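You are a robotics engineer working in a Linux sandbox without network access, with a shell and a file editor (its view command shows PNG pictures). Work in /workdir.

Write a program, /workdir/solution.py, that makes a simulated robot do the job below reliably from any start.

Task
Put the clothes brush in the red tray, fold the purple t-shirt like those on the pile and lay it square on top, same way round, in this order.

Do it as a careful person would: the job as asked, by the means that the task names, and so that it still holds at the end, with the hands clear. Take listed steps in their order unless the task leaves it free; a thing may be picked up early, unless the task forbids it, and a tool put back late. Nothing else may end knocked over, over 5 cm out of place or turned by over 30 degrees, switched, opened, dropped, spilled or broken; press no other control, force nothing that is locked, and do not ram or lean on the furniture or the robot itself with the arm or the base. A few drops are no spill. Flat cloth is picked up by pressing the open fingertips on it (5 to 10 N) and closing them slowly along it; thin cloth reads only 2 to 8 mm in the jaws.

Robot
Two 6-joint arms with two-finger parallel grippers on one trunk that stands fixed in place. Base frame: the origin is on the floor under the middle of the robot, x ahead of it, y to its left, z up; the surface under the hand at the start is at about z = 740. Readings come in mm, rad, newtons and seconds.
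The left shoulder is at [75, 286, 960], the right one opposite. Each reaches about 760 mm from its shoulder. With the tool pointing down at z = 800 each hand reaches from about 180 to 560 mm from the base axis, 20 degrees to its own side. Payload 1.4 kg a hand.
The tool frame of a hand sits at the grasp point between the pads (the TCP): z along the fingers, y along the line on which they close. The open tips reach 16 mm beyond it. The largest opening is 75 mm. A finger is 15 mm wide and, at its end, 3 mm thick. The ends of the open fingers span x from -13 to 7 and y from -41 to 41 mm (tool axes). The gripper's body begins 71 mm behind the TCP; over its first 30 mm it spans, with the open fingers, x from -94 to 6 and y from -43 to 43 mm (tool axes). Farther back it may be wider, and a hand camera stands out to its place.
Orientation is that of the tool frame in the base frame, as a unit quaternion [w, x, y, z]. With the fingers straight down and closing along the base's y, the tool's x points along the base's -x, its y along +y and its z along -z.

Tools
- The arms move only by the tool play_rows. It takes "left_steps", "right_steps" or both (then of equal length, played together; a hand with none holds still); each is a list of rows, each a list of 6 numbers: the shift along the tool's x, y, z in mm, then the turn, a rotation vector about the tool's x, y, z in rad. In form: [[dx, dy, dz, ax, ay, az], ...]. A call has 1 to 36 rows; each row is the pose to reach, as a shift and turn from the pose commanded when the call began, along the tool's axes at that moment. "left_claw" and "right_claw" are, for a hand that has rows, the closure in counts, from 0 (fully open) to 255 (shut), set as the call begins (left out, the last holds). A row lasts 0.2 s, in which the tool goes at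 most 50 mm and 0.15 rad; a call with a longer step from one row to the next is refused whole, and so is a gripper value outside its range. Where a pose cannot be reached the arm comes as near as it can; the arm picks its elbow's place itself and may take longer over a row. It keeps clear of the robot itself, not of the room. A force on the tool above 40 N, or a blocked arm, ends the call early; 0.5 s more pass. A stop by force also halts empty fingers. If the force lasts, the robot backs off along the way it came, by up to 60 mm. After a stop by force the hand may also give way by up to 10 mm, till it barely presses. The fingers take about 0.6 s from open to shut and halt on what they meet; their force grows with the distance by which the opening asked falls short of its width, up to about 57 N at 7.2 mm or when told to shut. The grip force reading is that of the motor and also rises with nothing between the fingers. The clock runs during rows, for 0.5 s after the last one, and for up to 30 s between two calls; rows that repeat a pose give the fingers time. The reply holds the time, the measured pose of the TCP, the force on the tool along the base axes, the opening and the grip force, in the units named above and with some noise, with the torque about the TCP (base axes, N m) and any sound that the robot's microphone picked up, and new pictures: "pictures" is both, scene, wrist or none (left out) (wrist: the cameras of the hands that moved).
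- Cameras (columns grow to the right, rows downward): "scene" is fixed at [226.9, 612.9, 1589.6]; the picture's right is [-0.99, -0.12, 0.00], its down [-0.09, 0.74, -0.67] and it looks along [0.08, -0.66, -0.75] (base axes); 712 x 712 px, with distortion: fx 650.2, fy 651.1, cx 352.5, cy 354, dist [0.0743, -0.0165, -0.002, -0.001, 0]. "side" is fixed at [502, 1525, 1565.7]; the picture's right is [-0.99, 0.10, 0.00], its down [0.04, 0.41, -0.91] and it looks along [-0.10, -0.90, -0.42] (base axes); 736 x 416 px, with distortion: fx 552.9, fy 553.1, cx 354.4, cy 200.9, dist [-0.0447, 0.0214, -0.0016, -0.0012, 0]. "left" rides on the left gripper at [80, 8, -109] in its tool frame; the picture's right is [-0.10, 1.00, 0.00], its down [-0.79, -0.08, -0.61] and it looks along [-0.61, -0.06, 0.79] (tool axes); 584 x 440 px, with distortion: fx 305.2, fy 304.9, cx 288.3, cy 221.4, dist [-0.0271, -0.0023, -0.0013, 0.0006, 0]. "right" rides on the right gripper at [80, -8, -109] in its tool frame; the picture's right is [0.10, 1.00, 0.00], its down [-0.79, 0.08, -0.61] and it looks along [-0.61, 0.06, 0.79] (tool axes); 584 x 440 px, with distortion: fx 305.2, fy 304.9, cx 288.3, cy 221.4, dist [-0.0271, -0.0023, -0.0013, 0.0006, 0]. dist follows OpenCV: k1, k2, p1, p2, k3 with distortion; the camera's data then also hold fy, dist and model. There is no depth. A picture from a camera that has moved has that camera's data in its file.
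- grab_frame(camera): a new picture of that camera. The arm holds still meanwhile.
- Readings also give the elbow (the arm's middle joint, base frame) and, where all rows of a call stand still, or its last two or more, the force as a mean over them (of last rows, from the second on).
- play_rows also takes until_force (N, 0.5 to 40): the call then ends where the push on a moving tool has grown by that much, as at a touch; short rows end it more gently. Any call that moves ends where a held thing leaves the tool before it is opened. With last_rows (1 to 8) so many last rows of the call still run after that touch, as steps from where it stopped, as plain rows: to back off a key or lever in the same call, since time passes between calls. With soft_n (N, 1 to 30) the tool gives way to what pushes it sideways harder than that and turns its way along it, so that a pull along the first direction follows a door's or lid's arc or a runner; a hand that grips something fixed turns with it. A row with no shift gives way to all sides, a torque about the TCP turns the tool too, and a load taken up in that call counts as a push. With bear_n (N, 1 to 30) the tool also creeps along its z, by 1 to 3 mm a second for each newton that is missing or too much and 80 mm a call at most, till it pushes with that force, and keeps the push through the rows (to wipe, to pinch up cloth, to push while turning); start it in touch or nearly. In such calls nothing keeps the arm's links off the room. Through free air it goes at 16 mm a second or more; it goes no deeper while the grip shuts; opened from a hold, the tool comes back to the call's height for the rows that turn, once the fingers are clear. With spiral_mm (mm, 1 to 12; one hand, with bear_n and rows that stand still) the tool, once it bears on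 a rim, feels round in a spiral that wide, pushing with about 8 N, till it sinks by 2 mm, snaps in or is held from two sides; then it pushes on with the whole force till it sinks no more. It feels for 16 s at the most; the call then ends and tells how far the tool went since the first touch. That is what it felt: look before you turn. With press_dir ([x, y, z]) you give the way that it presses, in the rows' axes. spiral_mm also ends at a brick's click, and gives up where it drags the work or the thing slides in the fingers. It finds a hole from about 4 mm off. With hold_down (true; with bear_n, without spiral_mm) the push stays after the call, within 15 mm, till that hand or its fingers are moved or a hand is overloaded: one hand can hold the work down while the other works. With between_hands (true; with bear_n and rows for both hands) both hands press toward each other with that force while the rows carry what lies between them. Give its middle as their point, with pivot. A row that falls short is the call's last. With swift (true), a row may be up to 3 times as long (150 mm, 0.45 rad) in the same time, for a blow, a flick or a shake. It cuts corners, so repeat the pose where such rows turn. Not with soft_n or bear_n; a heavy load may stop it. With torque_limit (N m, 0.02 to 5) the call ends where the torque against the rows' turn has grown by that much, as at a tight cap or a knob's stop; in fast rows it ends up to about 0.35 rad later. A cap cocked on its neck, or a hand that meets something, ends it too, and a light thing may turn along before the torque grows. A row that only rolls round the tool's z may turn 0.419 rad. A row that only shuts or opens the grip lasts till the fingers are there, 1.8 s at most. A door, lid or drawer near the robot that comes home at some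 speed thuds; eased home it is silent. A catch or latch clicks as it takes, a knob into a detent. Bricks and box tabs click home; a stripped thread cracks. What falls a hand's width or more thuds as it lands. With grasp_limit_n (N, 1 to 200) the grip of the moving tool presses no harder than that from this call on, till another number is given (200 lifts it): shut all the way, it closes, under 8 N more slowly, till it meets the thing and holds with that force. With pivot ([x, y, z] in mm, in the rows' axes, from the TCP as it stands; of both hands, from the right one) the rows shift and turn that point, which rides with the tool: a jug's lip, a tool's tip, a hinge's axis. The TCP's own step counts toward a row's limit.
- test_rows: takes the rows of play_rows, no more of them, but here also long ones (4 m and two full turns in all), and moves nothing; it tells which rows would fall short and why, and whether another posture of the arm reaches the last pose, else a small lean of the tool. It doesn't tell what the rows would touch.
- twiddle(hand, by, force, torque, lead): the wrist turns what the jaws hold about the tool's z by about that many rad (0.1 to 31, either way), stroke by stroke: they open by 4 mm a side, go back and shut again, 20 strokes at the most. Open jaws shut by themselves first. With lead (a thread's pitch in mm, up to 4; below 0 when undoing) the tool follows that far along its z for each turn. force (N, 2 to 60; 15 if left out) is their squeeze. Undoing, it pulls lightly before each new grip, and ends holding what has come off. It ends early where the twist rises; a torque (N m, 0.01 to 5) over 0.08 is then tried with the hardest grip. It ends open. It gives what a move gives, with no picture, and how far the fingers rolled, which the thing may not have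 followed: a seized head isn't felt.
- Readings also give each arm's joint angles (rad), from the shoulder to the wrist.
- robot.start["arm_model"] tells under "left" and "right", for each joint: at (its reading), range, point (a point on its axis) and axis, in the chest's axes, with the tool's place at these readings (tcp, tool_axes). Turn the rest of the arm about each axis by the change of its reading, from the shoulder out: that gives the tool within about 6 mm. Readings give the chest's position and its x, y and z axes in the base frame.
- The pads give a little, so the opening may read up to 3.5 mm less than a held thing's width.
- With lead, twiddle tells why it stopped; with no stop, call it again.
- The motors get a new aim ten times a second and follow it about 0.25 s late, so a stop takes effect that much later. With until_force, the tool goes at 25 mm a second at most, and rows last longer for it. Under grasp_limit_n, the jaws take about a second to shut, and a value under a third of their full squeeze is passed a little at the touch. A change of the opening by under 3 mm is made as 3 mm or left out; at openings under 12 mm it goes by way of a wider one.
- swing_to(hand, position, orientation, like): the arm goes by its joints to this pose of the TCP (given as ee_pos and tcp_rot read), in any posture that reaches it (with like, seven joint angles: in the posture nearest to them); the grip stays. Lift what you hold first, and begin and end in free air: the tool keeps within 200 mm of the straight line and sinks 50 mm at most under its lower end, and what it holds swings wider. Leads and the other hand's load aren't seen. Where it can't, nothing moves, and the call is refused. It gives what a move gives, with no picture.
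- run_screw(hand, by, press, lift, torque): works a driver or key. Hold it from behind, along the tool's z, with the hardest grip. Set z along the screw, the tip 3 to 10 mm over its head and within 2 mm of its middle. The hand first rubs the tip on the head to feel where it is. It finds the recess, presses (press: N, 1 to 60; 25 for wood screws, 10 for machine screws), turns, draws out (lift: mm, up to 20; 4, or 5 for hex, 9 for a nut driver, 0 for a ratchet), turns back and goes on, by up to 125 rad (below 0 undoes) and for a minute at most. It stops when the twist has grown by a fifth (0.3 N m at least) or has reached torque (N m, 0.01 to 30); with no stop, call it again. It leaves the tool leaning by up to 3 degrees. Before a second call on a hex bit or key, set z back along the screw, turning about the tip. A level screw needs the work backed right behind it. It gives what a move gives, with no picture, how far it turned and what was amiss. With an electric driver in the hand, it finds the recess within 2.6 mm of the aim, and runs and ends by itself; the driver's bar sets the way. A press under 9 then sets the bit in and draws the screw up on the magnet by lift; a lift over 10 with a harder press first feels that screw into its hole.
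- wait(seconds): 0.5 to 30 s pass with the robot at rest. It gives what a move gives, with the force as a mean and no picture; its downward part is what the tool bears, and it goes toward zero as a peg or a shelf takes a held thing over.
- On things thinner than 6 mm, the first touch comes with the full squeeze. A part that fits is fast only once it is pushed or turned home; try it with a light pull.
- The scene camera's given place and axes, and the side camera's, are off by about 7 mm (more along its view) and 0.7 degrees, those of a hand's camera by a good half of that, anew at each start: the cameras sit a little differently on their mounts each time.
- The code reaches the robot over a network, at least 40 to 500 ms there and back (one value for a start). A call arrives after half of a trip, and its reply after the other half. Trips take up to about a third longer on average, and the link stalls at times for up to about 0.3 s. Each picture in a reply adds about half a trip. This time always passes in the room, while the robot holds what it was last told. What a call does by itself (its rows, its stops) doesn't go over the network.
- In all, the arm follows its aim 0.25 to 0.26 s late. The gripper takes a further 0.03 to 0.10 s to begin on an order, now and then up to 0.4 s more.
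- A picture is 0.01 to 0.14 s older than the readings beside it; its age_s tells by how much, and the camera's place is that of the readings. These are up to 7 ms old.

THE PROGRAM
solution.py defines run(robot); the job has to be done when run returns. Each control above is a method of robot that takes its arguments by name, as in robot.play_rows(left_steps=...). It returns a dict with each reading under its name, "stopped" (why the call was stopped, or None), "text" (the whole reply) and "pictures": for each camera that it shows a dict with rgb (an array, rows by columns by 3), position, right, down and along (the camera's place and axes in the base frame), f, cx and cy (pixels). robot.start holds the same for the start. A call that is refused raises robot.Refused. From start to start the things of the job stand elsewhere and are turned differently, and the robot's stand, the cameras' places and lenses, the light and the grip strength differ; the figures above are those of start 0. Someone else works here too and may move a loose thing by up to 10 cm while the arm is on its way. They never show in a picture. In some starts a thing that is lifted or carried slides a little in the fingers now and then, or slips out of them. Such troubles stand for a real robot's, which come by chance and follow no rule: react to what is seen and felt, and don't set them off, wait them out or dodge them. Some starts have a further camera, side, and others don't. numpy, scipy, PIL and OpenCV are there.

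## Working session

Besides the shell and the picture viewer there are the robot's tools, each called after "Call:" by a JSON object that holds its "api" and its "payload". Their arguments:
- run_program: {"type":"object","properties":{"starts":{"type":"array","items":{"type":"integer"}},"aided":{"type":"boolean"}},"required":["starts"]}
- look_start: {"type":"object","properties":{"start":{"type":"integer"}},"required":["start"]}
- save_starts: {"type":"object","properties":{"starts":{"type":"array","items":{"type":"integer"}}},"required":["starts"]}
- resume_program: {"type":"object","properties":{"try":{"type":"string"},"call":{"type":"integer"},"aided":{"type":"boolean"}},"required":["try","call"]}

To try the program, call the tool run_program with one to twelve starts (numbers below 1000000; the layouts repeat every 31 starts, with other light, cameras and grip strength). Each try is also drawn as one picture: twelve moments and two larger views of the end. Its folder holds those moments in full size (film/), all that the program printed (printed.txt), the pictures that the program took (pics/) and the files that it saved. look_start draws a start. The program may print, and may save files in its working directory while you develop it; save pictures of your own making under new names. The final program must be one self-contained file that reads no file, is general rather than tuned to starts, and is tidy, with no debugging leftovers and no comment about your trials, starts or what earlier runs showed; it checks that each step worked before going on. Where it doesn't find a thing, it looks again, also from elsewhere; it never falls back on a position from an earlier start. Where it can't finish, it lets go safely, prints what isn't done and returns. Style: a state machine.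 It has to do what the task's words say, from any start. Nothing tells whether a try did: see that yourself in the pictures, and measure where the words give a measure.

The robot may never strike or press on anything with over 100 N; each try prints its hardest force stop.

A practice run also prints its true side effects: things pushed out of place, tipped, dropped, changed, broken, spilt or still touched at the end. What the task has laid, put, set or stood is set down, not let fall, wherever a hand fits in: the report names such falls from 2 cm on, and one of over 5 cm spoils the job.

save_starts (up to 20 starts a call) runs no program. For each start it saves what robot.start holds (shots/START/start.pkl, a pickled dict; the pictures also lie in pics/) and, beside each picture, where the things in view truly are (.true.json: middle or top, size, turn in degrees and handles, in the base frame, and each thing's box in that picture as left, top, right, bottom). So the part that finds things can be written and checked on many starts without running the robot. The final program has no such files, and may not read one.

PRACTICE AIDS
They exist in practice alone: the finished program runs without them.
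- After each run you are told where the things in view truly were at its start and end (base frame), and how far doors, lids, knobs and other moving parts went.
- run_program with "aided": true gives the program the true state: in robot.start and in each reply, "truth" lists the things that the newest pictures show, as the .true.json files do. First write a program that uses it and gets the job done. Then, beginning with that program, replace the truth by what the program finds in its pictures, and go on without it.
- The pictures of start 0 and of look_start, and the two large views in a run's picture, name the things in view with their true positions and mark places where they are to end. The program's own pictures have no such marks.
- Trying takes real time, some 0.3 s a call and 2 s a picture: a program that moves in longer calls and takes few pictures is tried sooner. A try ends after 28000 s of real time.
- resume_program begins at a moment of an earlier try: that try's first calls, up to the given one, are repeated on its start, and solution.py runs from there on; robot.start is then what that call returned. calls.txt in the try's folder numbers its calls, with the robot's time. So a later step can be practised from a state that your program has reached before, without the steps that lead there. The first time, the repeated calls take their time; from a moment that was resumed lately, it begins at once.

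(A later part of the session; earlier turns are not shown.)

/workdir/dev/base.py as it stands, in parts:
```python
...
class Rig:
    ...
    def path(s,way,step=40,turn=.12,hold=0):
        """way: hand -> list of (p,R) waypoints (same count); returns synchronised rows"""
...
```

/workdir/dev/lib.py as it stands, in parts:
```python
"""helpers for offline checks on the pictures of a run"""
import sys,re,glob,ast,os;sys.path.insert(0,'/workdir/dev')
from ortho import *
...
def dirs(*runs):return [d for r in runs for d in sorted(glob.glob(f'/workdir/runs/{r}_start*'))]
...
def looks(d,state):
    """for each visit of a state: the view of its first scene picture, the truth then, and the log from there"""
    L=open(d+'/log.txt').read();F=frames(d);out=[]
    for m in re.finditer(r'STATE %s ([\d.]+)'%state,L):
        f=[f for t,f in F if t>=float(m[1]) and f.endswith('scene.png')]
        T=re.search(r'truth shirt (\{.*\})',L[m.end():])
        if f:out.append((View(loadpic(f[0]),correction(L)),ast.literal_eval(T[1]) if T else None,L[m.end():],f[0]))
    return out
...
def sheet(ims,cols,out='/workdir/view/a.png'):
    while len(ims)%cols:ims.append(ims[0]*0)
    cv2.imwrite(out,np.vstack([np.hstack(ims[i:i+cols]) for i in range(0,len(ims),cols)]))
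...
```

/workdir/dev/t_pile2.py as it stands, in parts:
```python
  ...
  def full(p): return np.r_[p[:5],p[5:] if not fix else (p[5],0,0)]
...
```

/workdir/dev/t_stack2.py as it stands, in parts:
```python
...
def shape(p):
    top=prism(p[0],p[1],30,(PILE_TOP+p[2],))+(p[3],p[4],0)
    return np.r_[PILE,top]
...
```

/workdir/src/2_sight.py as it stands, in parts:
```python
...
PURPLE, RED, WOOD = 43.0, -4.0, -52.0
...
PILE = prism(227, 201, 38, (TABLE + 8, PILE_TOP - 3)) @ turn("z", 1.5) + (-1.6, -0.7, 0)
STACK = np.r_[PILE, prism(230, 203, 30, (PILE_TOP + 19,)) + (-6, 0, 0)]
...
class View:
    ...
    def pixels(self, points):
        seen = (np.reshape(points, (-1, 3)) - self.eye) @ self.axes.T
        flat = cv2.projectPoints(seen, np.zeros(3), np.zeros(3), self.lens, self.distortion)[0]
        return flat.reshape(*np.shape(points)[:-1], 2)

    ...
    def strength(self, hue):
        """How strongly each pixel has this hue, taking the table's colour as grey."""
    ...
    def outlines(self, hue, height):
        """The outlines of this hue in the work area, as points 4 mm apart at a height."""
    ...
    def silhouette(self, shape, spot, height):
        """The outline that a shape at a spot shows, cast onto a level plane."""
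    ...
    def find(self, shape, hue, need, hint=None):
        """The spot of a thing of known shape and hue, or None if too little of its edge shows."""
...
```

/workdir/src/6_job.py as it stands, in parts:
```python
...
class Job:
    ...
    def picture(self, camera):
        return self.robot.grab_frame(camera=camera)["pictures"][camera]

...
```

Call:
{"api": "run_program", "payload": {"starts": [5003,2182,2195,2200,2170,2183,5008,2172,2188,2191,5006,2185], "aided": true}}

```text
start 5003: the program ran to its end; ended at 259 s after 125 calls; force stops 0; side effects: none; picture: runs/050_start5003/film.png
truly, at the start (base frame, mm): clothes brush middle [601.0, -399.0, 757.0], turned 115.0 degrees; red tray top [315.0, 295.0, 744.0], turned -90.0 degrees; purple t-shirt middle [444.0, -40.0, 742.0], its own corners (two of the hem, then the upper outer ends) [[184.0, 142.0, 742.0], [184.0, -222.0, 743.0], [571.0, -315.0, 743.0], [571.0, 234.0, 743.0]], the middle of its top edge [668.0, -40.0, 742.0], 100% lying open; folded purple t-shirt middle [360.0, -474.0, 771.0], turned -73.0 degrees; folded purple t-shirt middle [358.0, -465.0, 750.0], turned -75.0 degrees; red tray middle [315.0, 295.0, 754.0], turned -90.0 degrees
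truly, at the end (base frame, mm): clothes brush middle [316.0, 290.0, 761.0], turned 89.0 degrees; red tray top [315.0, 295.0, 744.0], turned -90.0 degrees; purple t-shirt middle [346.0, -453.0, 794.0], its own corners (two of the hem, then the upper outer ends) [[446.0, -350.0, 789.0], [429.0, -464.0, 785.0], [416.0, -403.0, 793.0], [411.0, -459.0, 798.0]], the middle of its top edge [466.0, -426.0, 783.0], 28% lying open; folded purple t-shirt middle [355.0, -454.0, 771.0], turned -77.0 degrees; folded purple t-shirt middle [356.0, -453.0, 750.0], turned -77.0 degrees; red tray middle [315.0, 295.0, 754.0], turned -90.0 degrees
Done.
t 258.2

start 2182: the program ran to its end; ended at 243 s after 125 calls; force stops 0; side effects: none; picture: runs/050_start2182/film.png
truly, at the start (base frame, mm): clothes brush middle [601.0, -399.0, 757.0], turned 115.0 degrees; red tray top [315.0, 295.0, 744.0], turned -90.0 degrees; purple t-shirt middle [444.0, -40.0, 742.0], its own corners (two of the hem, then the upper outer ends) [[184.0, 142.0, 742.0], [184.0, -222.0, 743.0], [571.0, -315.0, 743.0], [571.0, 234.0, 743.0]], the middle of its top edge [668.0, -40.0, 742.0], 100% lying open; red tray middle [315.0, 295.0, 754.0], turned -90.0 degrees; folded purple t-shirt middle [360.0, -474.0, 771.0], turned -73.0 degrees; folded purple t-shirt middle [358.0, -465.0, 750.0], turned -75.0 degrees
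truly, at the end (base frame, mm): clothes brush middle [318.0, 290.0, 761.0], turned 90.0 degrees; red tray top [315.0, 295.0, 744.0], turned -90.0 degrees; purple t-shirt middle [358.0, -451.0, 793.0], its own corners (two of the hem, then the upper outer ends) [[454.0, -358.0, 782.0], [466.0, -450.0, 786.0], [434.0, -417.0, 789.0], [430.0, -428.0, 788.0]], the middle of its top edge [475.0, -430.0, 782.0], 29% lying open; folded purple t-shirt middle [357.0, -453.0, 771.0], turned -73.0 degrees; folded purple t-shirt middle [359.0, -452.0, 750.0], turned -74.0 degrees; red tray middle [315.0, 295.0, 754.0], turned -90.0 degrees
Done.
t 242.3

start 2195: the program ran to its end; ended at 271 s after 141 calls; force stops 0; side effects: none; picture: runs/050_start2195/film.png
truly, at the start (base frame, mm): clothes brush middle [741.0, -464.0, 757.0], turned 170.0 degrees; red tray top [315.0, 295.0, 744.0], turned -90.0 degrees; purple t-shirt middle [444.0, -40.0, 742.0], its own corners (two of the hem, then the upper outer ends) [[184.0, 142.0, 742.0], [184.0, -222.0, 743.0], [571.0, -315.0, 743.0], [571.0, 234.0, 743.0]], the middle of its top edge [668.0, -40.0, 742.0], 100% lying open; folded purple t-shirt middle [350.0, -478.0, 771.0], turned -116.0 degrees; folded purple t-shirt middle [349.0, -469.0, 750.0], turned -119.0 degrees; red tray middle [315.0, 295.0, 754.0], turned -90.0 degrees
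truly, at the end (base frame, mm): clothes brush middle [315.0, 294.0, 761.0], turned 90.0 degrees; red tray top [315.0, 295.0, 744.0], turned -90.0 degrees; purple t-shirt middle [335.0, -467.0, 794.0], its own corners (two of the hem, then the upper outer ends) [[475.0, -473.0, 789.0], [401.0, -554.0, 799.0], [412.0, -456.0, 805.0], [365.0, -535.0, 792.0]], the middle of its top edge [436.0, -531.0, 783.0], 27% lying open; folded purple t-shirt middle [346.0, -464.0, 771.0], turned -120.0 degrees; folded purple t-shirt middle [342.0, -462.0, 750.0], turned -121.0 degrees; red tray middle [315.0, 295.0, 754.0], turned -90.0 degrees
Done.
t 270.1

start 2200: the program ran to its end; ended at 257 s after 126 calls; force stops 0; side effects: none; picture: runs/050_start2200/film.png
truly, at the start (base frame, mm): clothes brush middle [662.0, -455.0, 757.0], turned -54.0 degrees; red tray top [315.0, 245.0, 744.0], turned -90.0 degrees; purple t-shirt middle [444.0, -90.0, 742.0], its own corners (two of the hem, then the upper outer ends) [[184.0, 92.0, 742.0], [184.0, -272.0, 743.0], [571.0, -365.0, 743.0], [571.0, 184.0, 743.0]], the middle of its top edge [668.0, -90.0, 742.0], 100% lying open; red tray middle [315.0, 245.0, 754.0], turned -90.0 degrees; folded purple t-shirt middle [411.0, -516.0, 771.0], turned -74.0 degrees; folded purple t-shirt middle [410.0, -507.0, 750.0], turned -77.0 degrees
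truly, at the end (base frame, mm): clothes brush middle [314.0, 243.0, 761.0], turned -89.0 degrees; red tray top [315.0, 245.0, 744.0], turned -90.0 degrees; purple t-shirt middle [402.0, -511.0, 796.0], its own corners (two of the hem, then the upper outer ends) [[510.0, -442.0, 784.0], [518.0, -521.0, 786.0], [442.0, -447.0, 798.0], [464.0, -539.0, 803.0]], the middle of its top edge [518.0, -487.0, 783.0], 26% lying open; folded purple t-shirt middle [403.0, -501.0, 771.0], turned -78.0 degrees; folded purple t-shirt middle [407.0, -500.0, 750.0], turned -78.0 degrees; red tray middle [315.0, 245.0, 754.0], turned -90.0 degrees
Done.
t 255.7

start 2170: the program ran to its end; ended at 256 s after 133 calls; force stops 0; side effects: none; picture: runs/050_start2170/film.png
truly, at the start (base frame, mm): clothes brush middle [711.0, -438.0, 757.0], turned -27.0 degrees; red tray top [315.0, 295.0, 744.0], turned -90.0 degrees; purple t-shirt middle [444.0, -40.0, 742.0], its own corners (two of the hem, then the upper outer ends) [[184.0, 142.0, 742.0], [184.0, -222.0, 743.0], [571.0, -315.0, 743.0], [571.0, 234.0, 743.0]], the middle of its top edge [668.0, -40.0, 742.0], 100% lying open; folded purple t-shirt middle [428.0, -477.0, 771.0], turned -96.0 degrees; folded purple t-shirt middle [425.0, -478.0, 750.0], turned -99.0 degrees; red tray middle [315.0, 295.0, 754.0], turned -90.0 degrees
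truly, at the end (base frame, mm): clothes brush middle [317.0, 292.0, 761.0], turned -89.0 degrees; red tray top [315.0, 295.0, 744.0], turned -90.0 degrees; purple t-shirt middle [408.0, -469.0, 795.0], its own corners (two of the hem, then the upper outer ends) [[528.0, -466.0, 789.0], [503.0, -533.0, 789.0], [474.0, -431.0, 795.0], [455.0, -527.0, 804.0]], the middle of its top edge [528.0, -494.0, 785.0], 26% lying open; folded purple t-shirt middle [419.0, -464.0, 771.0], turned -99.0 degrees; folded purple t-shirt middle [418.0, -473.0, 750.0], turned -99.0 degrees; red tray middle [315.0, 295.0, 754.0], turned -90.0 degrees
turn_brush: the brush has been moved
Done.
t 255.3

start 2183: the program ran to its end; ended at 245 s after 125 calls; force stops 0; side effects: none; picture: runs/050_start2183/film.png
truly, at the start (base frame, mm): clothes brush middle [619.0, -464.0, 757.0], turned 71.0 degrees; red tray top [315.0, 295.0, 744.0], turned -90.0 degrees; purple t-shirt middle [444.0, -40.0, 742.0], its own corners (two of the hem, then the upper outer ends) [[184.0, 142.0, 742.0], [184.0, -222.0, 743.0], [571.0, -315.0, 743.0], [571.0, 234.0, 743.0]], the middle of its top edge [668.0, -40.0, 742.0], 100% lying open; folded purple t-shirt middle [355.0, -415.0, 771.0], turned -99.0 degrees; folded purple t-shirt middle [353.0, -419.0, 750.0], turned -102.0 degrees; red tray middle [315.0, 295.0, 754.0], turned -90.0 degrees
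truly, at the end (base frame, mm): clothes brush middle [317.0, 296.0, 761.0], turned 90.0 degrees; red tray top [315.0, 295.0, 744.0], turned -90.0 degrees; purple t-shirt middle [349.0, -403.0, 793.0], its own corners (two of the hem, then the upper outer ends) [[467.0, -367.0, 786.0], [454.0, -460.0, 787.0], [413.0, -366.0, 797.0], [408.0, -450.0, 795.0]], the middle of its top edge [465.0, -431.0, 784.0], 27% lying open; folded purple t-shirt middle [357.0, -405.0, 771.0], turned -100.0 degrees; folded purple t-shirt middle [354.0, -414.0, 750.0], turned -102.0 degrees; red tray middle [315.0, 295.0, 754.0], turned -90.0 degrees
Done.
t 244.5

start 5008: the program ran to its end; ended at 236 s after 126 calls; force stops 0; side effects: none; picture: runs/050_start5008/film.png
truly, at the start (base frame, mm): clothes brush middle [638.0, -383.0, 757.0], turned 32.0 degrees; red tray top [315.0, 345.0, 744.0], turned -90.0 degrees; purple t-shirt middle [444.0, 10.0, 742.0], its own corners (two of the hem, then the upper outer ends) [[184.0, 192.0, 742.0], [184.0, -172.0, 743.0], [571.0, -265.0, 743.0], [571.0, 284.0, 743.0]], the middle of its top edge [668.0, 10.0, 742.0], 100% lying open; folded purple t-shirt middle [351.0, -434.0, 771.0], turned -100.0 degrees; folded purple t-shirt middle [349.0, -437.0, 750.0], turned -102.0 degrees; red tray middle [315.0, 345.0, 754.0], turned -90.0 degrees
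truly, at the end (base frame, mm): clothes brush middle [312.0, 348.0, 761.0], turned 90.0 degrees; red tray top [315.0, 345.0, 744.0], turned -90.0 degrees; purple t-shirt middle [345.0, -422.0, 793.0], its own corners (two of the hem, then the upper outer ends) [[469.0, -410.0, 786.0], [443.0, -491.0, 786.0], [431.0, -404.0, 802.0], [387.0, -473.0, 791.0]], the middle of its top edge [464.0, -447.0, 783.0], 27% lying open; folded purple t-shirt middle [353.0, -417.0, 771.0], turned -104.0 degrees; folded purple t-shirt middle [347.0, -427.0, 750.0], turned -105.0 degrees; red tray middle [315.0, 345.0, 754.0], turned -90.0 degrees
Done.
t 235.7

start 2172: the program ran to its end; ended at 260 s after 125 calls; force stops 0; side effects: none; picture: runs/050_start2172/film.png
truly, at the start (base frame, mm): clothes brush middle [612.0, -432.0, 757.0], turned -29.0 degrees; red tray top [315.0, 295.0, 744.0], turned -90.0 degrees; purple t-shirt middle [444.0, -40.0, 742.0], its own corners (two of the hem, then the upper outer ends) [[184.0, 142.0, 742.0], [184.0, -222.0, 743.0], [571.0, -315.0, 743.0], [571.0, 234.0, 743.0]], the middle of its top edge [668.0, -40.0, 742.0], 100% lying open; folded purple t-shirt middle [348.0, -462.0, 771.0], turned -90.0 degrees; folded purple t-shirt middle [345.0, -459.0, 750.0], turned -92.0 degrees; red tray middle [315.0, 295.0, 754.0], turned -90.0 degrees
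truly, at the end (base frame, mm): clothes brush middle [314.0, 290.0, 761.0], turned -89.0 degrees; red tray top [315.0, 295.0, 744.0], turned -90.0 degrees; purple t-shirt middle [337.0, -453.0, 794.0], its own corners (two of the hem, then the upper outer ends) [[457.0, -386.0, 789.0], [437.0, -501.0, 787.0], [402.0, -424.0, 803.0], [399.0, -477.0, 789.0]], the middle of its top edge [461.0, -465.0, 783.0], 29% lying open; folded purple t-shirt middle [345.0, -451.0, 771.0], turned -93.0 degrees; folded purple t-shirt middle [341.0, -458.0, 750.0], turned -94.0 degrees; red tray middle [315.0, 295.0, 754.0], turned -90.0 degrees
Done.
t 259.4

start 2188: the program ran to its end; ended at 232 s after 126 calls; force stops 0; side effects: none; picture: runs/050_start2188/film.png
truly, at the start (base frame, mm): clothes brush middle [696.0, -335.0, 757.0], turned 80.0 degrees; red tray top [315.0, 345.0, 744.0], turned -90.0 degrees; purple t-shirt middle [444.0, 10.0, 742.0], its own corners (two of the hem, then the upper outer ends) [[184.0, 192.0, 742.0], [184.0, -172.0, 743.0], [571.0, -265.0, 743.0], [571.0, 284.0, 743.0]], the middle of its top edge [668.0, 10.0, 742.0], 100% lying open; folded purple t-shirt middle [385.0, -429.0, 771.0], turned -92.0 degrees; folded purple t-shirt middle [382.0, -428.0, 750.0], turned -94.0 degrees; red tray middle [315.0, 345.0, 754.0], turned -90.0 degrees
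truly, at the end (base frame, mm): clothes brush middle [316.0, 343.0, 761.0], turned 90.0 degrees; red tray top [315.0, 345.0, 744.0], turned -90.0 degrees; purple t-shirt middle [379.0, -423.0, 793.0], its own corners (two of the hem, then the upper outer ends) [[479.0, -405.0, 803.0], [489.0, -441.0, 788.0], [443.0, -367.0, 795.0], [445.0, -474.0, 792.0]], the middle of its top edge [497.0, -433.0, 786.0], 26% lying open; red tray middle [315.0, 345.0, 754.0], turned -90.0 degrees; folded purple t-shirt middle [387.0, -418.0, 771.0], turned -93.0 degrees; folded purple t-shirt middle [383.0, -426.0, 750.0], turned -95.0 degrees
Done.
t 231.6

start 2191: the program ran to its end; ended at 277 s after 126 calls; force stops 0; side effects: none; picture: runs/050_start2191/film.png
truly, at the start (base frame, mm): clothes brush middle [645.0, -378.0, 757.0], turned 109.0 degrees; red tray top [315.0, 345.0, 744.0], turned -90.0 degrees; purple t-shirt middle [444.0, 10.0, 742.0], its own corners (two of the hem, then the upper outer ends) [[184.0, 192.0, 742.0], [184.0, -172.0, 743.0], [571.0, -265.0, 743.0], [571.0, 284.0, 743.0]], the middle of its top edge [668.0, 10.0, 742.0], 100% lying open; folded purple t-shirt middle [323.0, -406.0, 771.0], turned -87.0 degrees; folded purple t-shirt middle [321.0, -401.0, 750.0], turned -90.0 degrees; red tray middle [315.0, 345.0, 754.0], turned -90.0 degrees
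truly, at the end (base frame, mm): clothes brush middle [318.0, 347.0, 761.0], turned 90.0 degrees; red tray top [315.0, 345.0, 744.0], turned -90.0 degrees; purple t-shirt middle [320.0, -395.0, 795.0], its own corners (two of the hem, then the upper outer ends) [[427.0, -377.0, 801.0], [416.0, -402.0, 792.0], [389.0, -340.0, 802.0], [394.0, -433.0, 791.0]], the middle of its top edge [442.0, -389.0, 792.0], 26% lying open; folded purple t-shirt middle [326.0, -394.0, 771.0], turned -89.0 degrees; folded purple t-shirt middle [323.0, -399.0, 750.0], turned -90.0 degrees; red tray middle [315.0, 345.0, 754.0], turned -90.0 degrees
Done.
t 275.6

start 5006: the program ran to its end; ended at 404 s after 166 calls; force stops 0; side effects: none; picture: runs/050_start5006/film.png
truly, at the start (base frame, mm): clothes brush middle [650.0, -396.0, 757.0], turned 75.0 degrees; red tray top [365.0, 395.0, 744.0], turned -90.0 degrees; purple t-shirt middle [494.0, 60.0, 742.0], its own corners (two of the hem, then the upper outer ends) [[234.0, 242.0, 742.0], [234.0, -122.0, 743.0], [621.0, -215.0, 743.0], [621.0, 334.0, 743.0]], the middle of its top edge [718.0, 60.0, 742.0], 100% lying open; folded purple t-shirt middle [389.0, -318.0, 771.0], turned -85.0 degrees; folded purple t-shirt middle [390.0, -311.0, 750.0], turned -88.0 degrees; red tray middle [365.0, 395.0, 754.0], turned -90.0 degrees
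truly, at the end (base frame, mm): clothes brush middle [365.0, 394.0, 761.0], turned 89.0 degrees; red tray top [365.0, 395.0, 744.0], turned -90.0 degrees; purple t-shirt middle [372.0, -287.0, 797.0], its own corners (two of the hem, then the upper outer ends) [[467.0, -234.0, 785.0], [456.0, -308.0, 784.0], [423.0, -261.0, 782.0], [443.0, -340.0, 798.0]], the middle of its top edge [511.0, -287.0, 777.0], 28% lying open
brush_to_tray: the move was stopped: stopped in row 5 (left hand): the held thing left the tool; the commanded pose is now the measured one
Done.
t 402.5

start 2185: the program ran to its end; ended at 257 s after 134 calls; force stops 0; side effects: none; picture: runs/050_start2185/film.png
truly, at the start (base frame, mm): clothes brush middle [650.0, -396.0, 757.0], turned 75.0 degrees; red tray top [365.0, 395.0, 744.0], turned -90.0 degrees; purple t-shirt middle [494.0, 60.0, 742.0], its own corners (two of the hem, then the upper outer ends) [[234.0, 242.0, 742.0], [234.0, -122.0, 743.0], [621.0, -215.0, 743.0], [621.0, 334.0, 743.0]], the middle of its top edge [718.0, 60.0, 742.0], 100% lying open; folded purple t-shirt middle [389.0, -318.0, 771.0], turned -85.0 degrees; folded purple t-shirt middle [390.0, -311.0, 750.0], turned -88.0 degrees; red tray middle [365.0, 395.0, 754.0], turned -90.0 degrees
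truly, at the end (base frame, mm): clothes brush middle [361.0, 391.0, 761.0], turned 90.0 degrees; red tray top [365.0, 395.0, 744.0], turned -90.0 degrees; purple t-shirt middle [387.0, -303.0, 794.0], its own corners (two of the hem, then the upper outer ends) [[505.0, -249.0, 786.0], [506.0, -355.0, 784.0], [435.0, -256.0, 793.0], [474.0, -317.0, 790.0]], the middle of its top edge [501.0, -295.0, 785.0], 26% lying open; red tray middle [365.0, 395.0, 754.0], turned -90.0 degrees; folded purple t-shirt middle [388.0, -310.0, 771.0], turned -86.0 degrees; folded purple t-shirt middle [388.0, -310.0, 750.0], turned -89.0 degrees
Done.
t 256.6
```

```bash
cd /workdir; python3 dev/hems.py 050; python3 dev/widths.py 050; python3 dev/tops.py 050 | cut -c1-150; grep -h "STATE\|TROUBLE" runs/050_start5006/log.txt
```

```text
050 2170      L strip w 151 v  -16    2 du   5   0 | end v   25  -44 u  107   96 z 790 789 | 
050 2172      L strip w 174 v   11  -14 du  -3   0 | end v   71  -42 u  108   94 z 789 787 | 
050 2182      L strip w 156 v    0   11 du   5   7 | end v   65  -25 u  118  105 z 782 786 | 
050 2183      L strip w 166 v   16    1 du  -4   2 | end v   58  -35 u  101  105 z 786 787 | 
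050 2185      R strip w 163 v    0   -9 du  -5   3 | end v   51  -54 u  121  113 z 786 784 | 
050 2188      L strip w 150 v  -11   12 du   2   0 | end v   23  -12 u   91  103 z 803 788 | 
050 2191      L strip w 148 v  -22   16 du   0   7 | end v   21   -3 u  100   90 z 801 792 | 
050 2195      L strip w 165 v    3  -16 du  -3  17 | end v   64  -40 u  115   93 z 789 800 | 
050 2200      L strip w 163 v   -2   -9 du   8  -4 | end v   40  -39 u  116  107 z 784 786 | 
050 5003      L strip w 165 v    4    5 du  -1   6 | end v   83  -23 u  112   70 z 789 785 | 
050 5006      R strip w 168 v   18  -12 du  -8   3 | end v   61  -12 u   83   68 z 785 784 | 
050 5008      L strip w 172 v   23    6 du  -6   2 | end v   38  -45 u  110  105 z 786 785 | 
      w-95 w-50 w0 w50 w85 | box left right | far near | strip top | out l r far
{
   2170 [ 185  196  202  205  203  205   96 -109  117 -117  171  817    2    2    6] neck [113.  -2.]
   2188 [ 177  188  192  206  205  206  101 -105  125 -123  165  811    9    4   17] neck [111.  -4.]
   2195 [ 187  190  198  206  202  207  100 -107  120 -123  170  813    6    4   13] neck [111.  -6.]
   5003 [ 187  200  210  222  212  222  111 -111  125 -129  172  814   10    5   12] neck [115.   5.]
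   5006 [ 199  203  205  211  209  212  106 -106  142 -121  161  819    4    2   12] neck [125.   5.]
   5008 [ 190  196  208  213  210  214   99 -115  127 -116  180  818    2    6   12] neck [115.   2.]
   mean [ 188  196  202  210  207  211  102 -109  126 -122  170  815    6    4   12]
{'MIDDLE_SPREAD': 6.0
   2172 [ 195  200  214  223  219  224  107 -117  115 -124  181  818    8    4    8] neck [116.  -6.]
   2182 [ 188  201  217  225  220  228  111 -117  119 -120  174  811    4   10    8] neck [119. -10.]
   2183 [ 191  191  206  214  214  215  102 -113  133 -125  172  815    6    6   20] neck [110.  -6.]
   2185 [ 178  187  205  211  206  215  114 -101  133 -110  159  814   10    3   10] neck [114.   6.]
   2191 [ 177  189  201  206  200  207  103 -104  131 -115  161  815    8    2   15] neck [116.  10.]
   2200 [ 185  196  202  202  206  207   99 -108  129 -112  167  819    5    2   14] neck [115.  -6.]
   mean [ 186  194  208  214  211  216  106 -110  127 -118  169  815    7    4   12]
2170 true neck [113.1  -1.9] middle [-9.  -0.5] corners [[-113.0, -85.0], [98.0, -104.0], [107.0, 93.0], [-117.0, 81.0]] spot err [-2.6 -0.8 -0.9]
2172 true neck [115.9  -6. ] middle [-7.  -0.8] corners [[-124.0, -94.0], [102.0, -105.0], [106.0, 92.0], [-117.0, 84.0]] spot err [ 1.4 -2.8 -0.4]
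2182 true neck [118.9  -9.7] middle [1.6 3.8] corners [[-120.0, -77.0], [99.0, -116.0], [108.0, 100.0], [-110.0, 95.0]] spot err [ 5.4  2.7 -2. ]
2183 true neck [110.  -6.] middle [-9.  1.] corners [[-113.0, -92.0], [108.0, -94.0], [99.0, 96.0], [-125.0, 89.0]] spot err [2.2 0.1 0.2]
2185 true neck [114.    6.2] middle [-1.1  6.2] corners [[-110.0, -85.0], [103.0, -94.0], [89.0, 116.0], [-108.0, 86.0]] spot err [ 3.7  1.1 -0.6]
2188 true neck [111.   -3.8] middle [-8.1 -0.4] corners [[-123.0, -80.0], [103.0, -97.0], [94.0, 104.0], [-122.0, 74.0]] spot err [ 0.6 -0.  -0.4]
2191 true neck [116.3   9.9] middle [-4.8  2.4] corners [[-115.0, -78.0], [101.0, -101.0], [103.0, 98.0], [-115.0, 73.0]] spot err [ 2.7  0.5 -0.6]
2195 true neck [110.9  -5.9] middle [-7.1 -2.9] corners [[-123.0, -92.0], [107.0, -97.0], [103.0, 95.0], [-119.0, 75.0]] spot err [-2.8 -1.9 -1.1]
2200 true neck [115.3  -6.1] middle [-3.7 -4.5] corners [[-112.0, -92.0], [105.0, -100.0], [106.0, 96.0], [-105.0, 91.0]] spot err [ 2.2 -2.2 -0.6]
5003 true neck [114.8   5.1] middle [-7.4  5.1] corners [[-129.0, -80.0], [109.0, -97.0], [100.0, 102.0], [-118.0, 86.0]] spot err [ 0.3  2.8 -1.3]
5006 true neck [124.8   5.4] middle [-13.2  11.5] corners [[-121.0, -81.0], [110.0, -96.0], [118.0, 98.0], [-117.0, 103.0]] spot err [-8.6  7.1 -2.4]
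5008 true neck [115.   2.] middle [-5.9 -4.1] corners [[-116.0, -89.0], [100.0, -99.0], [100.0, 101.0], [-114.0, 93.0]] spot err [ 2.5 -1.  -0.1]
STATE calibrate 0.0 cpu 0.6
STATE find_brush 56.0 cpu 2.2
STATE pass_brush 62.9 cpu 2.8
STATE find_brush 87.2 cpu 3.3
STATE brush_to_tray 93.4 cpu 3.8
TROUBLE brush_to_tray the move was stopped: stopped in row 5 (left hand): the held thing left the tool; the commanded pose is now the measured one
STATE let_go 110.1 cpu 4.0
STATE find_brush 120.6 cpu 4.1
STATE brush_to_tray 120.6 cpu 4.5
STATE find_brush 143.7 cpu 4.9
STATE find_flat_shirt 148.0 cpu 5.2
STATE draw_shirt 148.0 cpu 5.4
STATE find_flat_shirt 166.4 cpu 5.8
STATE fold_side 172.9 cpu 6.1
STATE find_flat_shirt 197.7 cpu 6.5
STATE fold_side 203.8 cpu 6.9
STATE find_strip 228.3 cpu 7.3
STATE fetch_pile 234.1 cpu 7.8
STATE find_strip 251.4 cpu 7.9
STATE fold_onto_pile 255.5 cpu 8.3
STATE square_shirt 284.8 cpu 8.8
STATE check_stack 329.7 cpu 9.1
STATE return_pile 329.7 cpu 9.2
STATE check_stack 349.0 cpu 9.5
STATE return_pile 354.9 cpu 9.6
STATE check_stack 372.9 cpu 9.7
STATE return_pile 378.9 cpu 9.9
STATE check_stack 396.5 cpu 10.1
STATE check_tray 402.5 cpu 10.3
```

View /workdir/view/a.png

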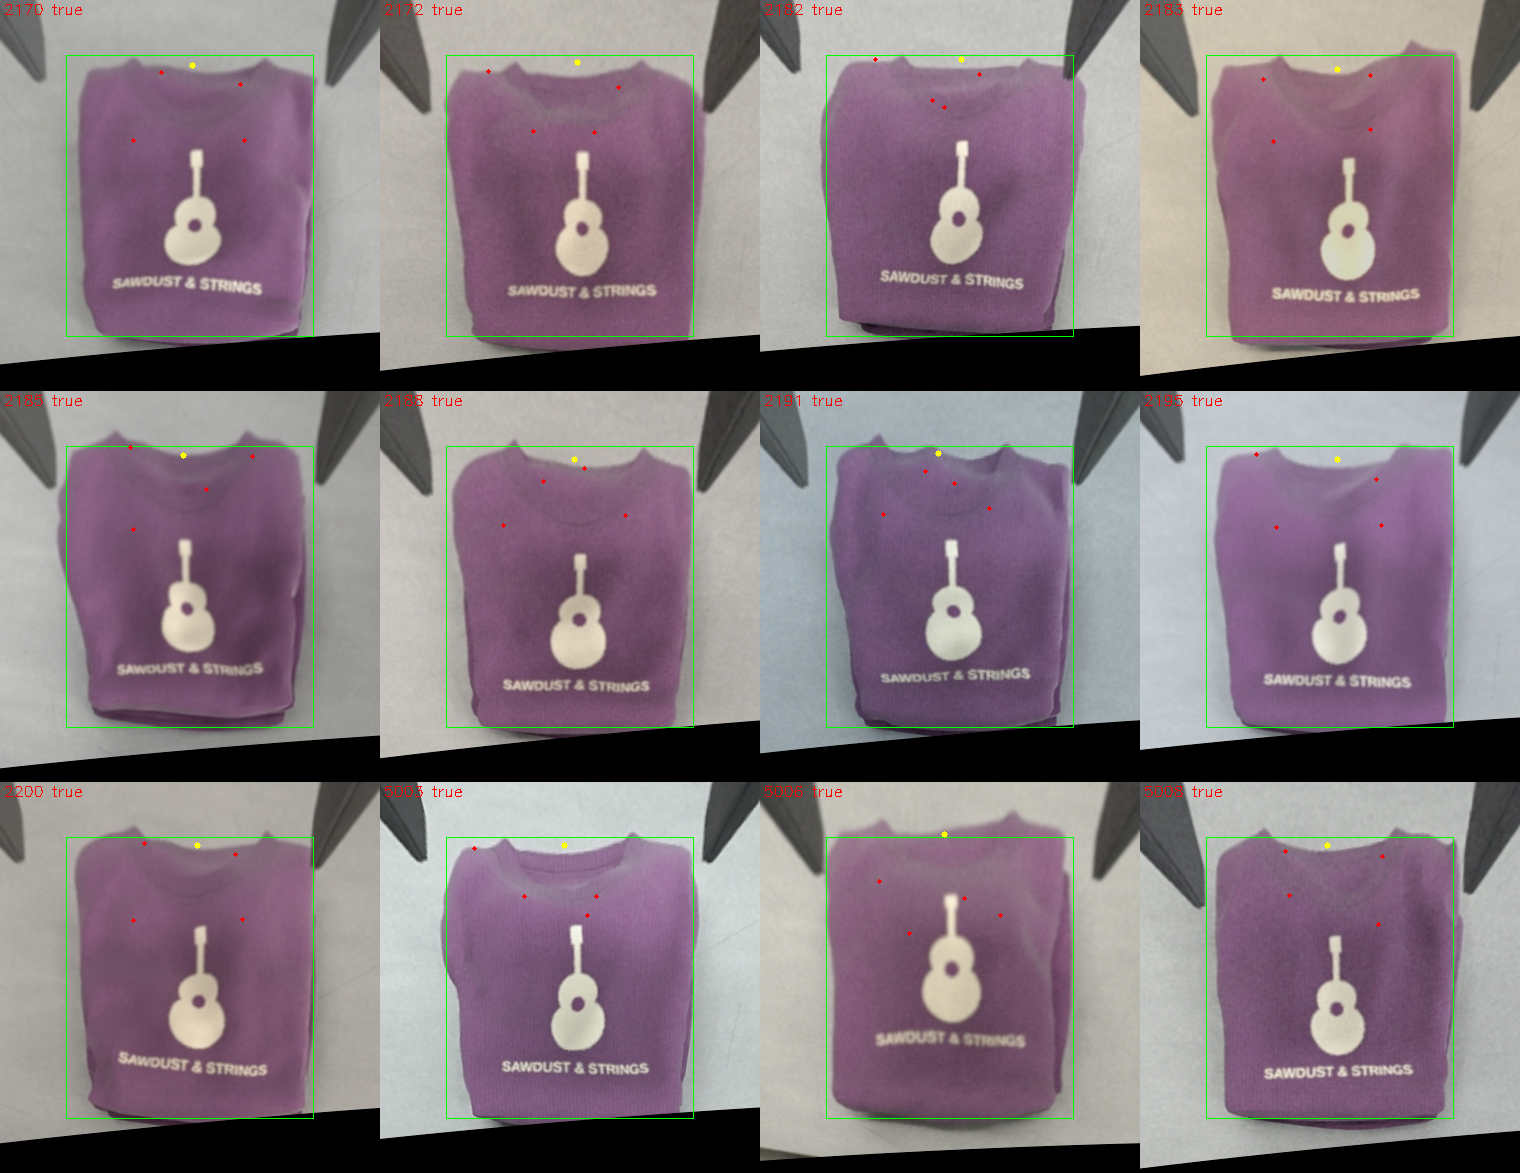

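```bash
cd /workdir; grep "STATE\|TROUBLE\|^find\|calib\|truth folded\|overh\|^touch\|measure" runs/050_start5006/log.txt | cut -c1-260; sed -n '/STATE return_pile 329/,/STATE check_tray/p' runs/050_start5006/log.txt | cut -c1-170 | head -50
```

```text
STATE calibrate 0.0 cpu 0.6
find ['shirt'] [194.9  84.2   0.7] 0.54
[2] move<travel<gauge_wrist<calibrate rows=29 t=12.8 real=7 stop=None
[3] move<shift<gauge_wrist<calibrate rows=3 t=15.1 real=2 stop=None
[7] move<touch<g<calibrate rows=4 t=24.1 real=17 stop=None
touch ('left', array([333.7, 175.9])) [308.3 487.9] [333.9 174.1 741.5]
[11] move<touch<g<calibrate rows=4 t=31.5 real=18 stop=None
touch ('left', array([533.5, 198.4])) [228.1 436.7] [534.  196.8 743. ]
[12] move<travel<gauge_wrist<calibrate rows=33 t=39.2 real=8 stop=None
[13] move<shift<gauge_wrist<calibrate rows=3 t=41.4 real=2 stop=None
[17] move<touch<g<calibrate rows=4 t=48.6 real=18 stop=None
touch ('right', array([335.9,  -4.1])) [379.6 436.5] [336.8  -1.  743.5]
[21] move<touch<g<calibrate rows=4 t=56.0 real=18 stop=None
touch ('right', array([536.2, -21.6])) [316.6 384. ] [538.2 -18.5 743.6]
calib [-0.7 -0.9  1.7] [ 0.  -0.9 -0.3] {'left': array([-0.4,  1.5,  0. ]), 'right': array([ 0.5, -1.4,  0. ])} {'left': array([-0. ,  0.1, -0.7]), 'right': array([ 3. , -1.2, -3.9])}
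STATE find_brush 56.0 cpu 2.2
find ['brush'] [ 643.9 -384.7  -15.7] 1.0
find ['tray'] [368.  395.7  -0.5] 1.0
find ['pile'] [ 380.2 -306.2    5.2] 1.0
find ['shirt'] [231.6  68.7  -0.5] 0.78
STATE pass_brush 62.9 cpu 2.8
find ['brush'] [ 676.8 -411.   -16.8] 0.85
STATE find_brush 87.2 cpu 3.3
find ['brush'] [377.3  27.5  24.2] 1.0
find ['tray'] [368.  395.6  -0.5] 1.0
find ['pile'] [ 380.2 -306.3    5.2] 1.0
find ['shirt'] [231.6  68.6  -0.5] 0.78
STATE brush_to_tray 93.4 cpu 3.8
find ['brush'] [376.6  22.7  26.4] 1.0
[37] move<brush_to_tray<g<<module> rows=15 t=110.1 real=11 stop=stopped in row 5 (left hand): the held thing left the tool; the commanded pose is now the measured one
    > stopped in row 5 (left hand): the held thing left the tool; the commanded pose is now the measured one
TROUBLE brush_to_tray the move was stopped: stopped in row 5 (left hand): the held thing left the tool; the commanded pose is now the measured one
STATE let_go 110.1 cpu 4.0
STATE find_brush 120.6 cpu 4.1
find ['brush'] [405.5  78.8  19. ] 1.0
find ['tray'] [368.1 395.7  -0.4] 1.0
find ['pile'] [ 380.2 -306.3    5.2] 1.0
find ['shirt'] [231.6  68.6  -0.5] 0.77
STATE brush_to_tray 120.6 cpu 4.5
find ['brush'] [404.1  75.3  21.1] 1.0
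STATE find_brush 143.7 cpu 4.9
find ['brush'] [372.2 392.9  -1.4] 1.0
find ['tray'] [367.8 395.7  -0.4] 1.0
find ['pile'] [ 380.2 -306.3    5.2] 1.0
find ['shirt'] [231.6  68.6  -0.5] 0.78
STATE find_flat_shirt 148.0 cpu 5.2
find ['shirt'] [231.7  68.6  -0.5] 0.78
STATE draw_shirt 148.0 cpu 5.4
STATE find_flat_shirt 166.4 cpu 5.8
find ['shirt'] [185.   69.3  -0.5] 0.61
STATE fold_side 172.9 cpu 6.1
STATE find_flat_shirt 197.7 cpu 6.5
find ['onceR'] [185.3  -6.8  -0.4] 0.71
STATE fold_side 203.8 cpu 6.9
STATE find_strip 228.3 cpu 7.3
find ['strip'] [189.7  11.4   1.5] 0.72
find ['pile'] [ 380.2 -306.2    5.2] 1.0
measure (array([178. ,  15.6,   1.6]), np.float64(161.04874141007878))
STATE fetch_pile 234.1 cpu 7.8
STATE find_strip 251.4 cpu 7.9
find ['strip'] [189.8  11.5   1.5] 0.72
find ['pile'] [ 366.4 -209.9    7.6] 0.93
measure (array([178. ,  16.1,   1.5]), np.float64(161.250902481457))
STATE fold_onto_pile 255.5 cpu 8.3
STATE square_shirt 284.8 cpu 8.8
   truth folded purple t-shirt [375.0, -217.0, 771.0] 10.0 0
   truth folded purple t-shirt [376.0, -214.0, 750.0] 8.0 0
STATE check_stack 329.7 cpu 9.1
find ['stack'] [ 365.3 -188.5    6.7] 0.74
overhang 15.148154390223272
STATE return_pile 329.7 cpu 9.2
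STATE check_stack 349.0 cpu 9.5
find ['stack'] [ 377.2 -268.4   -0.2] 0.75
overhang 13.10429981005838
STATE return_pile 354.9 cpu 9.6
STATE check_stack 372.9 cpu 9.7
find ['stack'] [ 377.2 -268.4   -0.2] 0.74
overhang 12.437300761500335
STATE return_pile 378.9 cpu 9.9
STATE check_stack 396.5 cpu 10.1
find ['stack'] [ 377.1 -268.5   -0.2] 0.75
overhang 12.511144972603795
STATE check_tray 402.5 cpu 10.3
find ['brush'] [372.4 392.9  -1.5] 1.0
find ['tray'] [367.9 395.6  -0.5] 1.0
STATE return_pile 329.7 cpu 9.2
[106] move<travel<push_pile<return_pile rows=28 t=337.0 real=8 stop=None
    right tip [347.9 -49.6 809.1] off [-0.7 -4.6 -2.7] lag [0. 0. 0.] rot [-0.3  1.3  3.4] F [-2.8, -3.7, 0.8] w 74.9 0.1
has_moved ('pile',) False
[107] move<feel_down<push_pile<return_pile rows=7 t=340.0 real=2 stop=None
    right tip [349.9 -43.5 742.1] off [1.9 1.7 2.3] lag [0.7 4.6 0. ] rot [-0.2  1.3  3.5] F [-0.9, -0.7, 3.8] w 74.9 0.2
[108] move<feel_down<push_pile<return_pile rows=2 t=341.3 real=1 stop=None
    right tip [350.1 -42.  740.9] off [ 5.3  4.7 13.1] lag [0.7 4.6 0. ] rot [-0.2  1.   3.7] F [2.3, 3.5, 7.2] w 74.9 0.1
[109] move<push_pile<return_pile<g rows=2 t=342.6 real=1 stop=None
    right tip [350.4 -44.4 744.6] off [ 1.8  0.6 -3.3] lag [0.7 4.6 0. ] rot [-0.6  1.4  3.5] F [-2.8, -4.3, 1.5] w 74.9 0.1
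[110] move<push_pile<return_pile<g rows=12 t=345.8 real=24 stop=None
    right tip [ 371.3 -184.1  741.4] off [ 1.5  8.1 -6.5] lag [0.7 4.6 0. ] rot [0.6 1.5 3.9] F [-1.2, -0.2, 0.4] w 74.9 0.1
[111] move<shift<settle<push_pile rows=1 t=346.9 real=10 stop=None
    right tip [ 372.3 -193.3  741.7] off [ 2.5 -1.1 -6.2] lag [ 1.4 -3.3  0. ] rot [0.4 1.3 3.6] F [2.6, 2.1, -0.9] w 74.9 0.0
[112] move<push_pile<return_pile<g rows=6 t=349.0 real=6 stop=None
    right tip [ 338.5 -184.1  891. ] off [ 3.1 -7.1 -6.9] lag [ 1.4 -3.3  0. ] rot [-0.5  1.7  3.5] F [3.2, 2.0, -0.7] w 74.9 0.0
STATE check_stack 349.0 cpu 9.5
[113] move<travel<park<look rows=25 t=354.9 real=7 stop=None
    right tip [-109.6 -663.6  905.7] off [0.6 1.4 1.5] lag [0. 0. 0.] rot [0.4 0.8 4. ] F [0.9, 2.7, -1.6] w 74.9 0.1
find ['stack'] [ 377.2 -268.4   -0.2] 0.75
   truth clothes brush [365.0, 394.0, 761.0] 179.0 0
   truth shirt {'own_corners': [[467.0, -234.0, 785.0], [456.0, -308.0, 784.0], [423.0, -261.0, 782.0], [443.0, -340.0, 798.0]], 'corners': [[269.0, -385.0, 799.0], [501.
overhang 13.10429981005838
STATE return_pile 354.9 cpu 9.6
[114] move<travel<push_pile<return_pile rows=27 t=361.9 real=11 stop=None
    right tip [ 375.8 -127.9  807.3] off [-2.  -4.  -4.5] lag [0. 0. 0.] rot [-0.2  1.3  3.4] F [-3.2, -2.3, 1.0] w 74.9 0.1
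has_moved ('pile',) False
[115] move<feel_down<push_pile<return_pile rows=7 t=364.8 real=3 stop=None
    right tip [ 380.4 -121.9  741.4] off [3.2 2.1 1.6] lag [2. 4. 0.] rot [-0.2  1.1  3.6] F [-0.7, -0.8, 4.3] w 74.9 0.1
[116] move<feel_down<push_pile<return_pile rows=2 t=366.1 real=2 stop=None
    right tip [ 380.9 -120.5  740.1] off [ 7.3  4.3 12.3] lag [2. 4. 0.] rot [0.1 1.  3.6] F [0.2, 1.2, 7.4] w 74.9 0.0
[117] move<push_pile<return_pile<g rows=2 t=367.3 real=2 stop=None
    right tip [ 378.7 -124.6  744.2] off [ 1.  -0.7 -2.9] lag [2. 4. 0.] rot [-0.6  1.5  3.6] F [0.1, -0.4, 0.7] w 74.9 0.1
[118] move<push_pile<return_pile<g rows=12 t=370.8 real=6 stop=None
    right tip [ 372.1 -189.6  741.9] off [ 2.2  2.6 -5.2] lag [2. 4. 0.] rot [-0.3  1.6  3.3] F [0.8, 1.4, -1.2] w 74.9 0.0
[119] move<push_pile<return_pile<g rows=6 t=372.9 real=3 stop=None
    right tip [ 341.4 -176.7  890.3] off [ 6.   0.3 -6.8] lag [2. 4. 0.] rot [-0.6  1.1  3.3] F [0.4, 0.1, -1.9] w 74.9 0.2
STATE check_stack 372.9 cpu 9.7
[120] move<travel<park<look rows=25 t=378.9 real=10 stop=None
    right tip [-109.8 -663.9  905.4] off [0.4 1.2 1.2] lag [0. 0. 0.] rot [0.6 1.1 4.1] F [1.8, 5.1, -1.4] w 74.9 0.0
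find ['stack'] [ 377.2 -268.4   -0.2] 0.74
   truth clothes brush [365.0, 394.0, 761.0] 179.0 0
   truth shirt {'own_corners': [[467.0, -234.0, 785.0], [456.0, -308.0, 784.0], [423.0, -261.0, 782.0], [443.0, -340.0, 798.0]], 'corners': [[269.0, -385.0, 799.0], [501.
overhang 12.437300761500335
STATE return_pile 378.9 cpu 9.9
[121] move<travel<push_pile<return_pile rows=27 t=385.7 real=10 stop=None
    right tip [ 375.1 -127.5  810.1] off [-2.6 -3.6 -1.7] lag [0. 0. 0.] rot [-0.1  1.4  3.5] F [-2.9, -2.7, 0.5] w 74.9 0.0
has_moved ('pile',) False
[122] move<feel_down<push_pile<return_pile rows=7 t=388.6 real=3 stop=None
    right tip [ 380.9 -122.7  741.5] off [3.8 1.4 1.7] lag [2.6 3.6 0. ] rot [-0.   1.1  3.4] F [-3.5, -2.8, 3.4] w 74.9 0.1
```

View /workdir/runs/050_start5006/film.png

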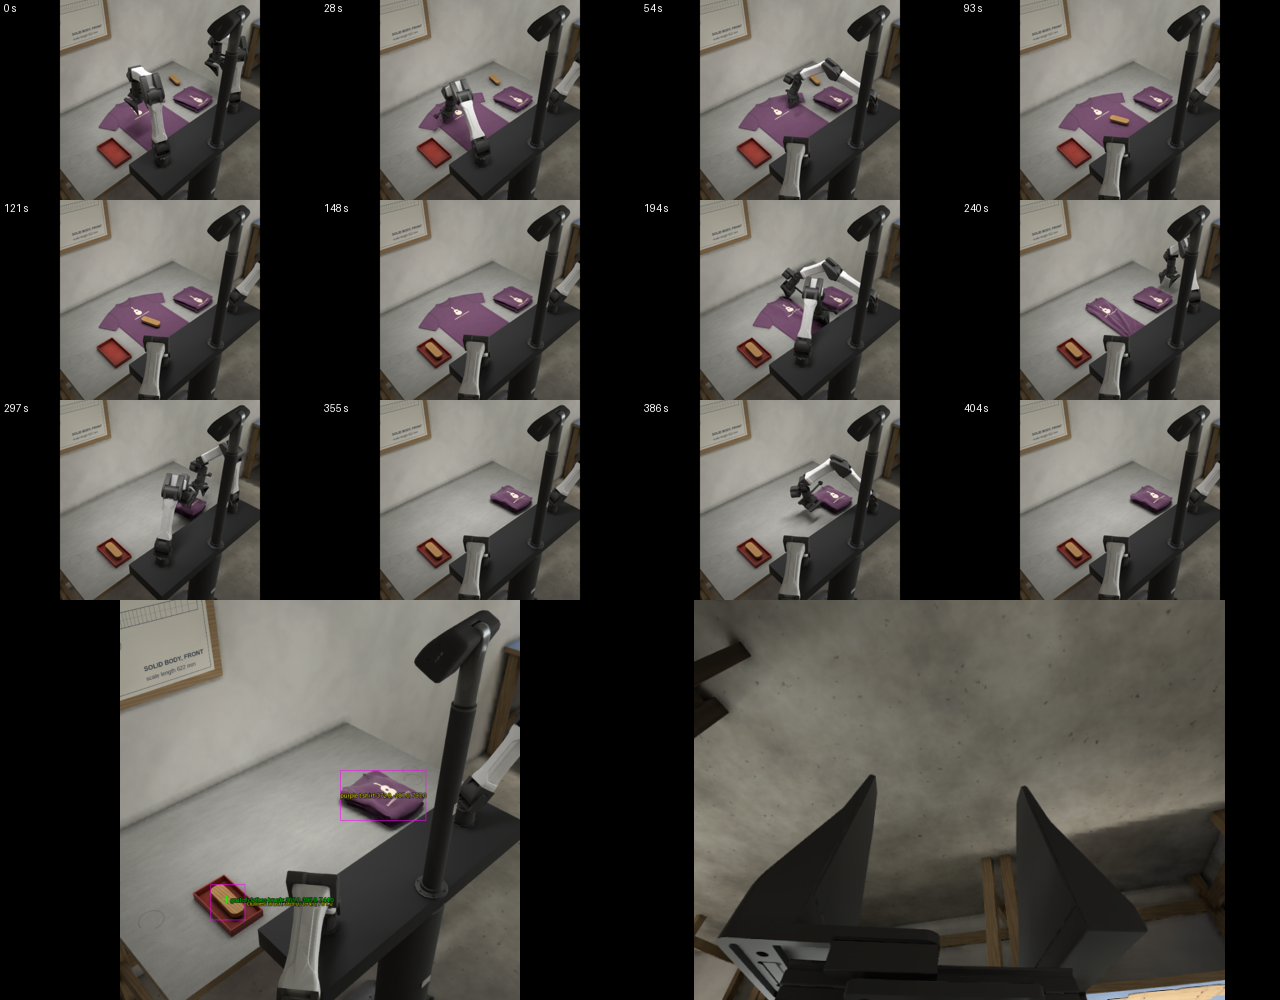

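```bash
cd /workdir; cat > /tmp/t.py <<'E'
import sys;sys.path.insert(0,'/workdir/dev')
from lib import *
d=dirs('050')[-2];print(d)
ims=[]
for st,shape,k,hint in(('find_strip',PILE,1,(370,-210,5)),('check_stack',STACK,0,(370,-210,5)),('check_stack',STACK,1,(370,-280,5))):
    v,T,L,f=looks(d,st)[k];s=v.find(shape,PURPLE,.5,np.array(hint,float));print(s,v.picture['rgb'].shape,v.eye)
    h=shape[:,2].mean();c=v.pixels(np.r_[s[:2],h]);x0,y0=(c-(90,70)).astype(int);Z=4
    im=cv2.resize(v.picture['rgb'][y0:y0+140,x0:x0+180,::-1],None,fx=Z,fy=Z,interpolation=cv2.INTER_CUBIC);im=(255*(im/255.)**.6).astype(np.uint8)
    P=lambda p:np.round((v.pixels(np.c_[p,np.full(len(p),h)])-(x0,y0)+.5)*Z).astype(np.int32)
    for o in v.outlines(PURPLE,h):
        for q in P(o):cv2.circle(im,tuple(map(int,q)),1,(0,255,255),-1)
    cv2.polylines(im,[P(v.silhouette(shape,s,h))],True,(0,255,0),1)
    st_=cv2.resize(np.clip(v.strength(PURPLE)[y0:y0+140,x0:x0+180]*350,0,255).astype(np.uint8),None,fx=Z,fy=Z,interpolation=cv2.INTER_NEAREST)
    ims+= [im,cv2.cvtColor(st_,cv2.COLOR_GRAY2BGR)]
sheet(ims,2)
E
python3 /tmp/t.py
```

```text
/workdir/runs/050_start5006
[ 366.4 -211.6    7.6] (712, 712, 3) [-581.2  904.2 1936.2]
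[ 365.2 -190.2    6.6] (712, 712, 3) [-581.2  904.2 1936.2]
[ 377.  -270.1   -0.3] (712, 712, 3) [-581.2  904.2 1936.2]
```

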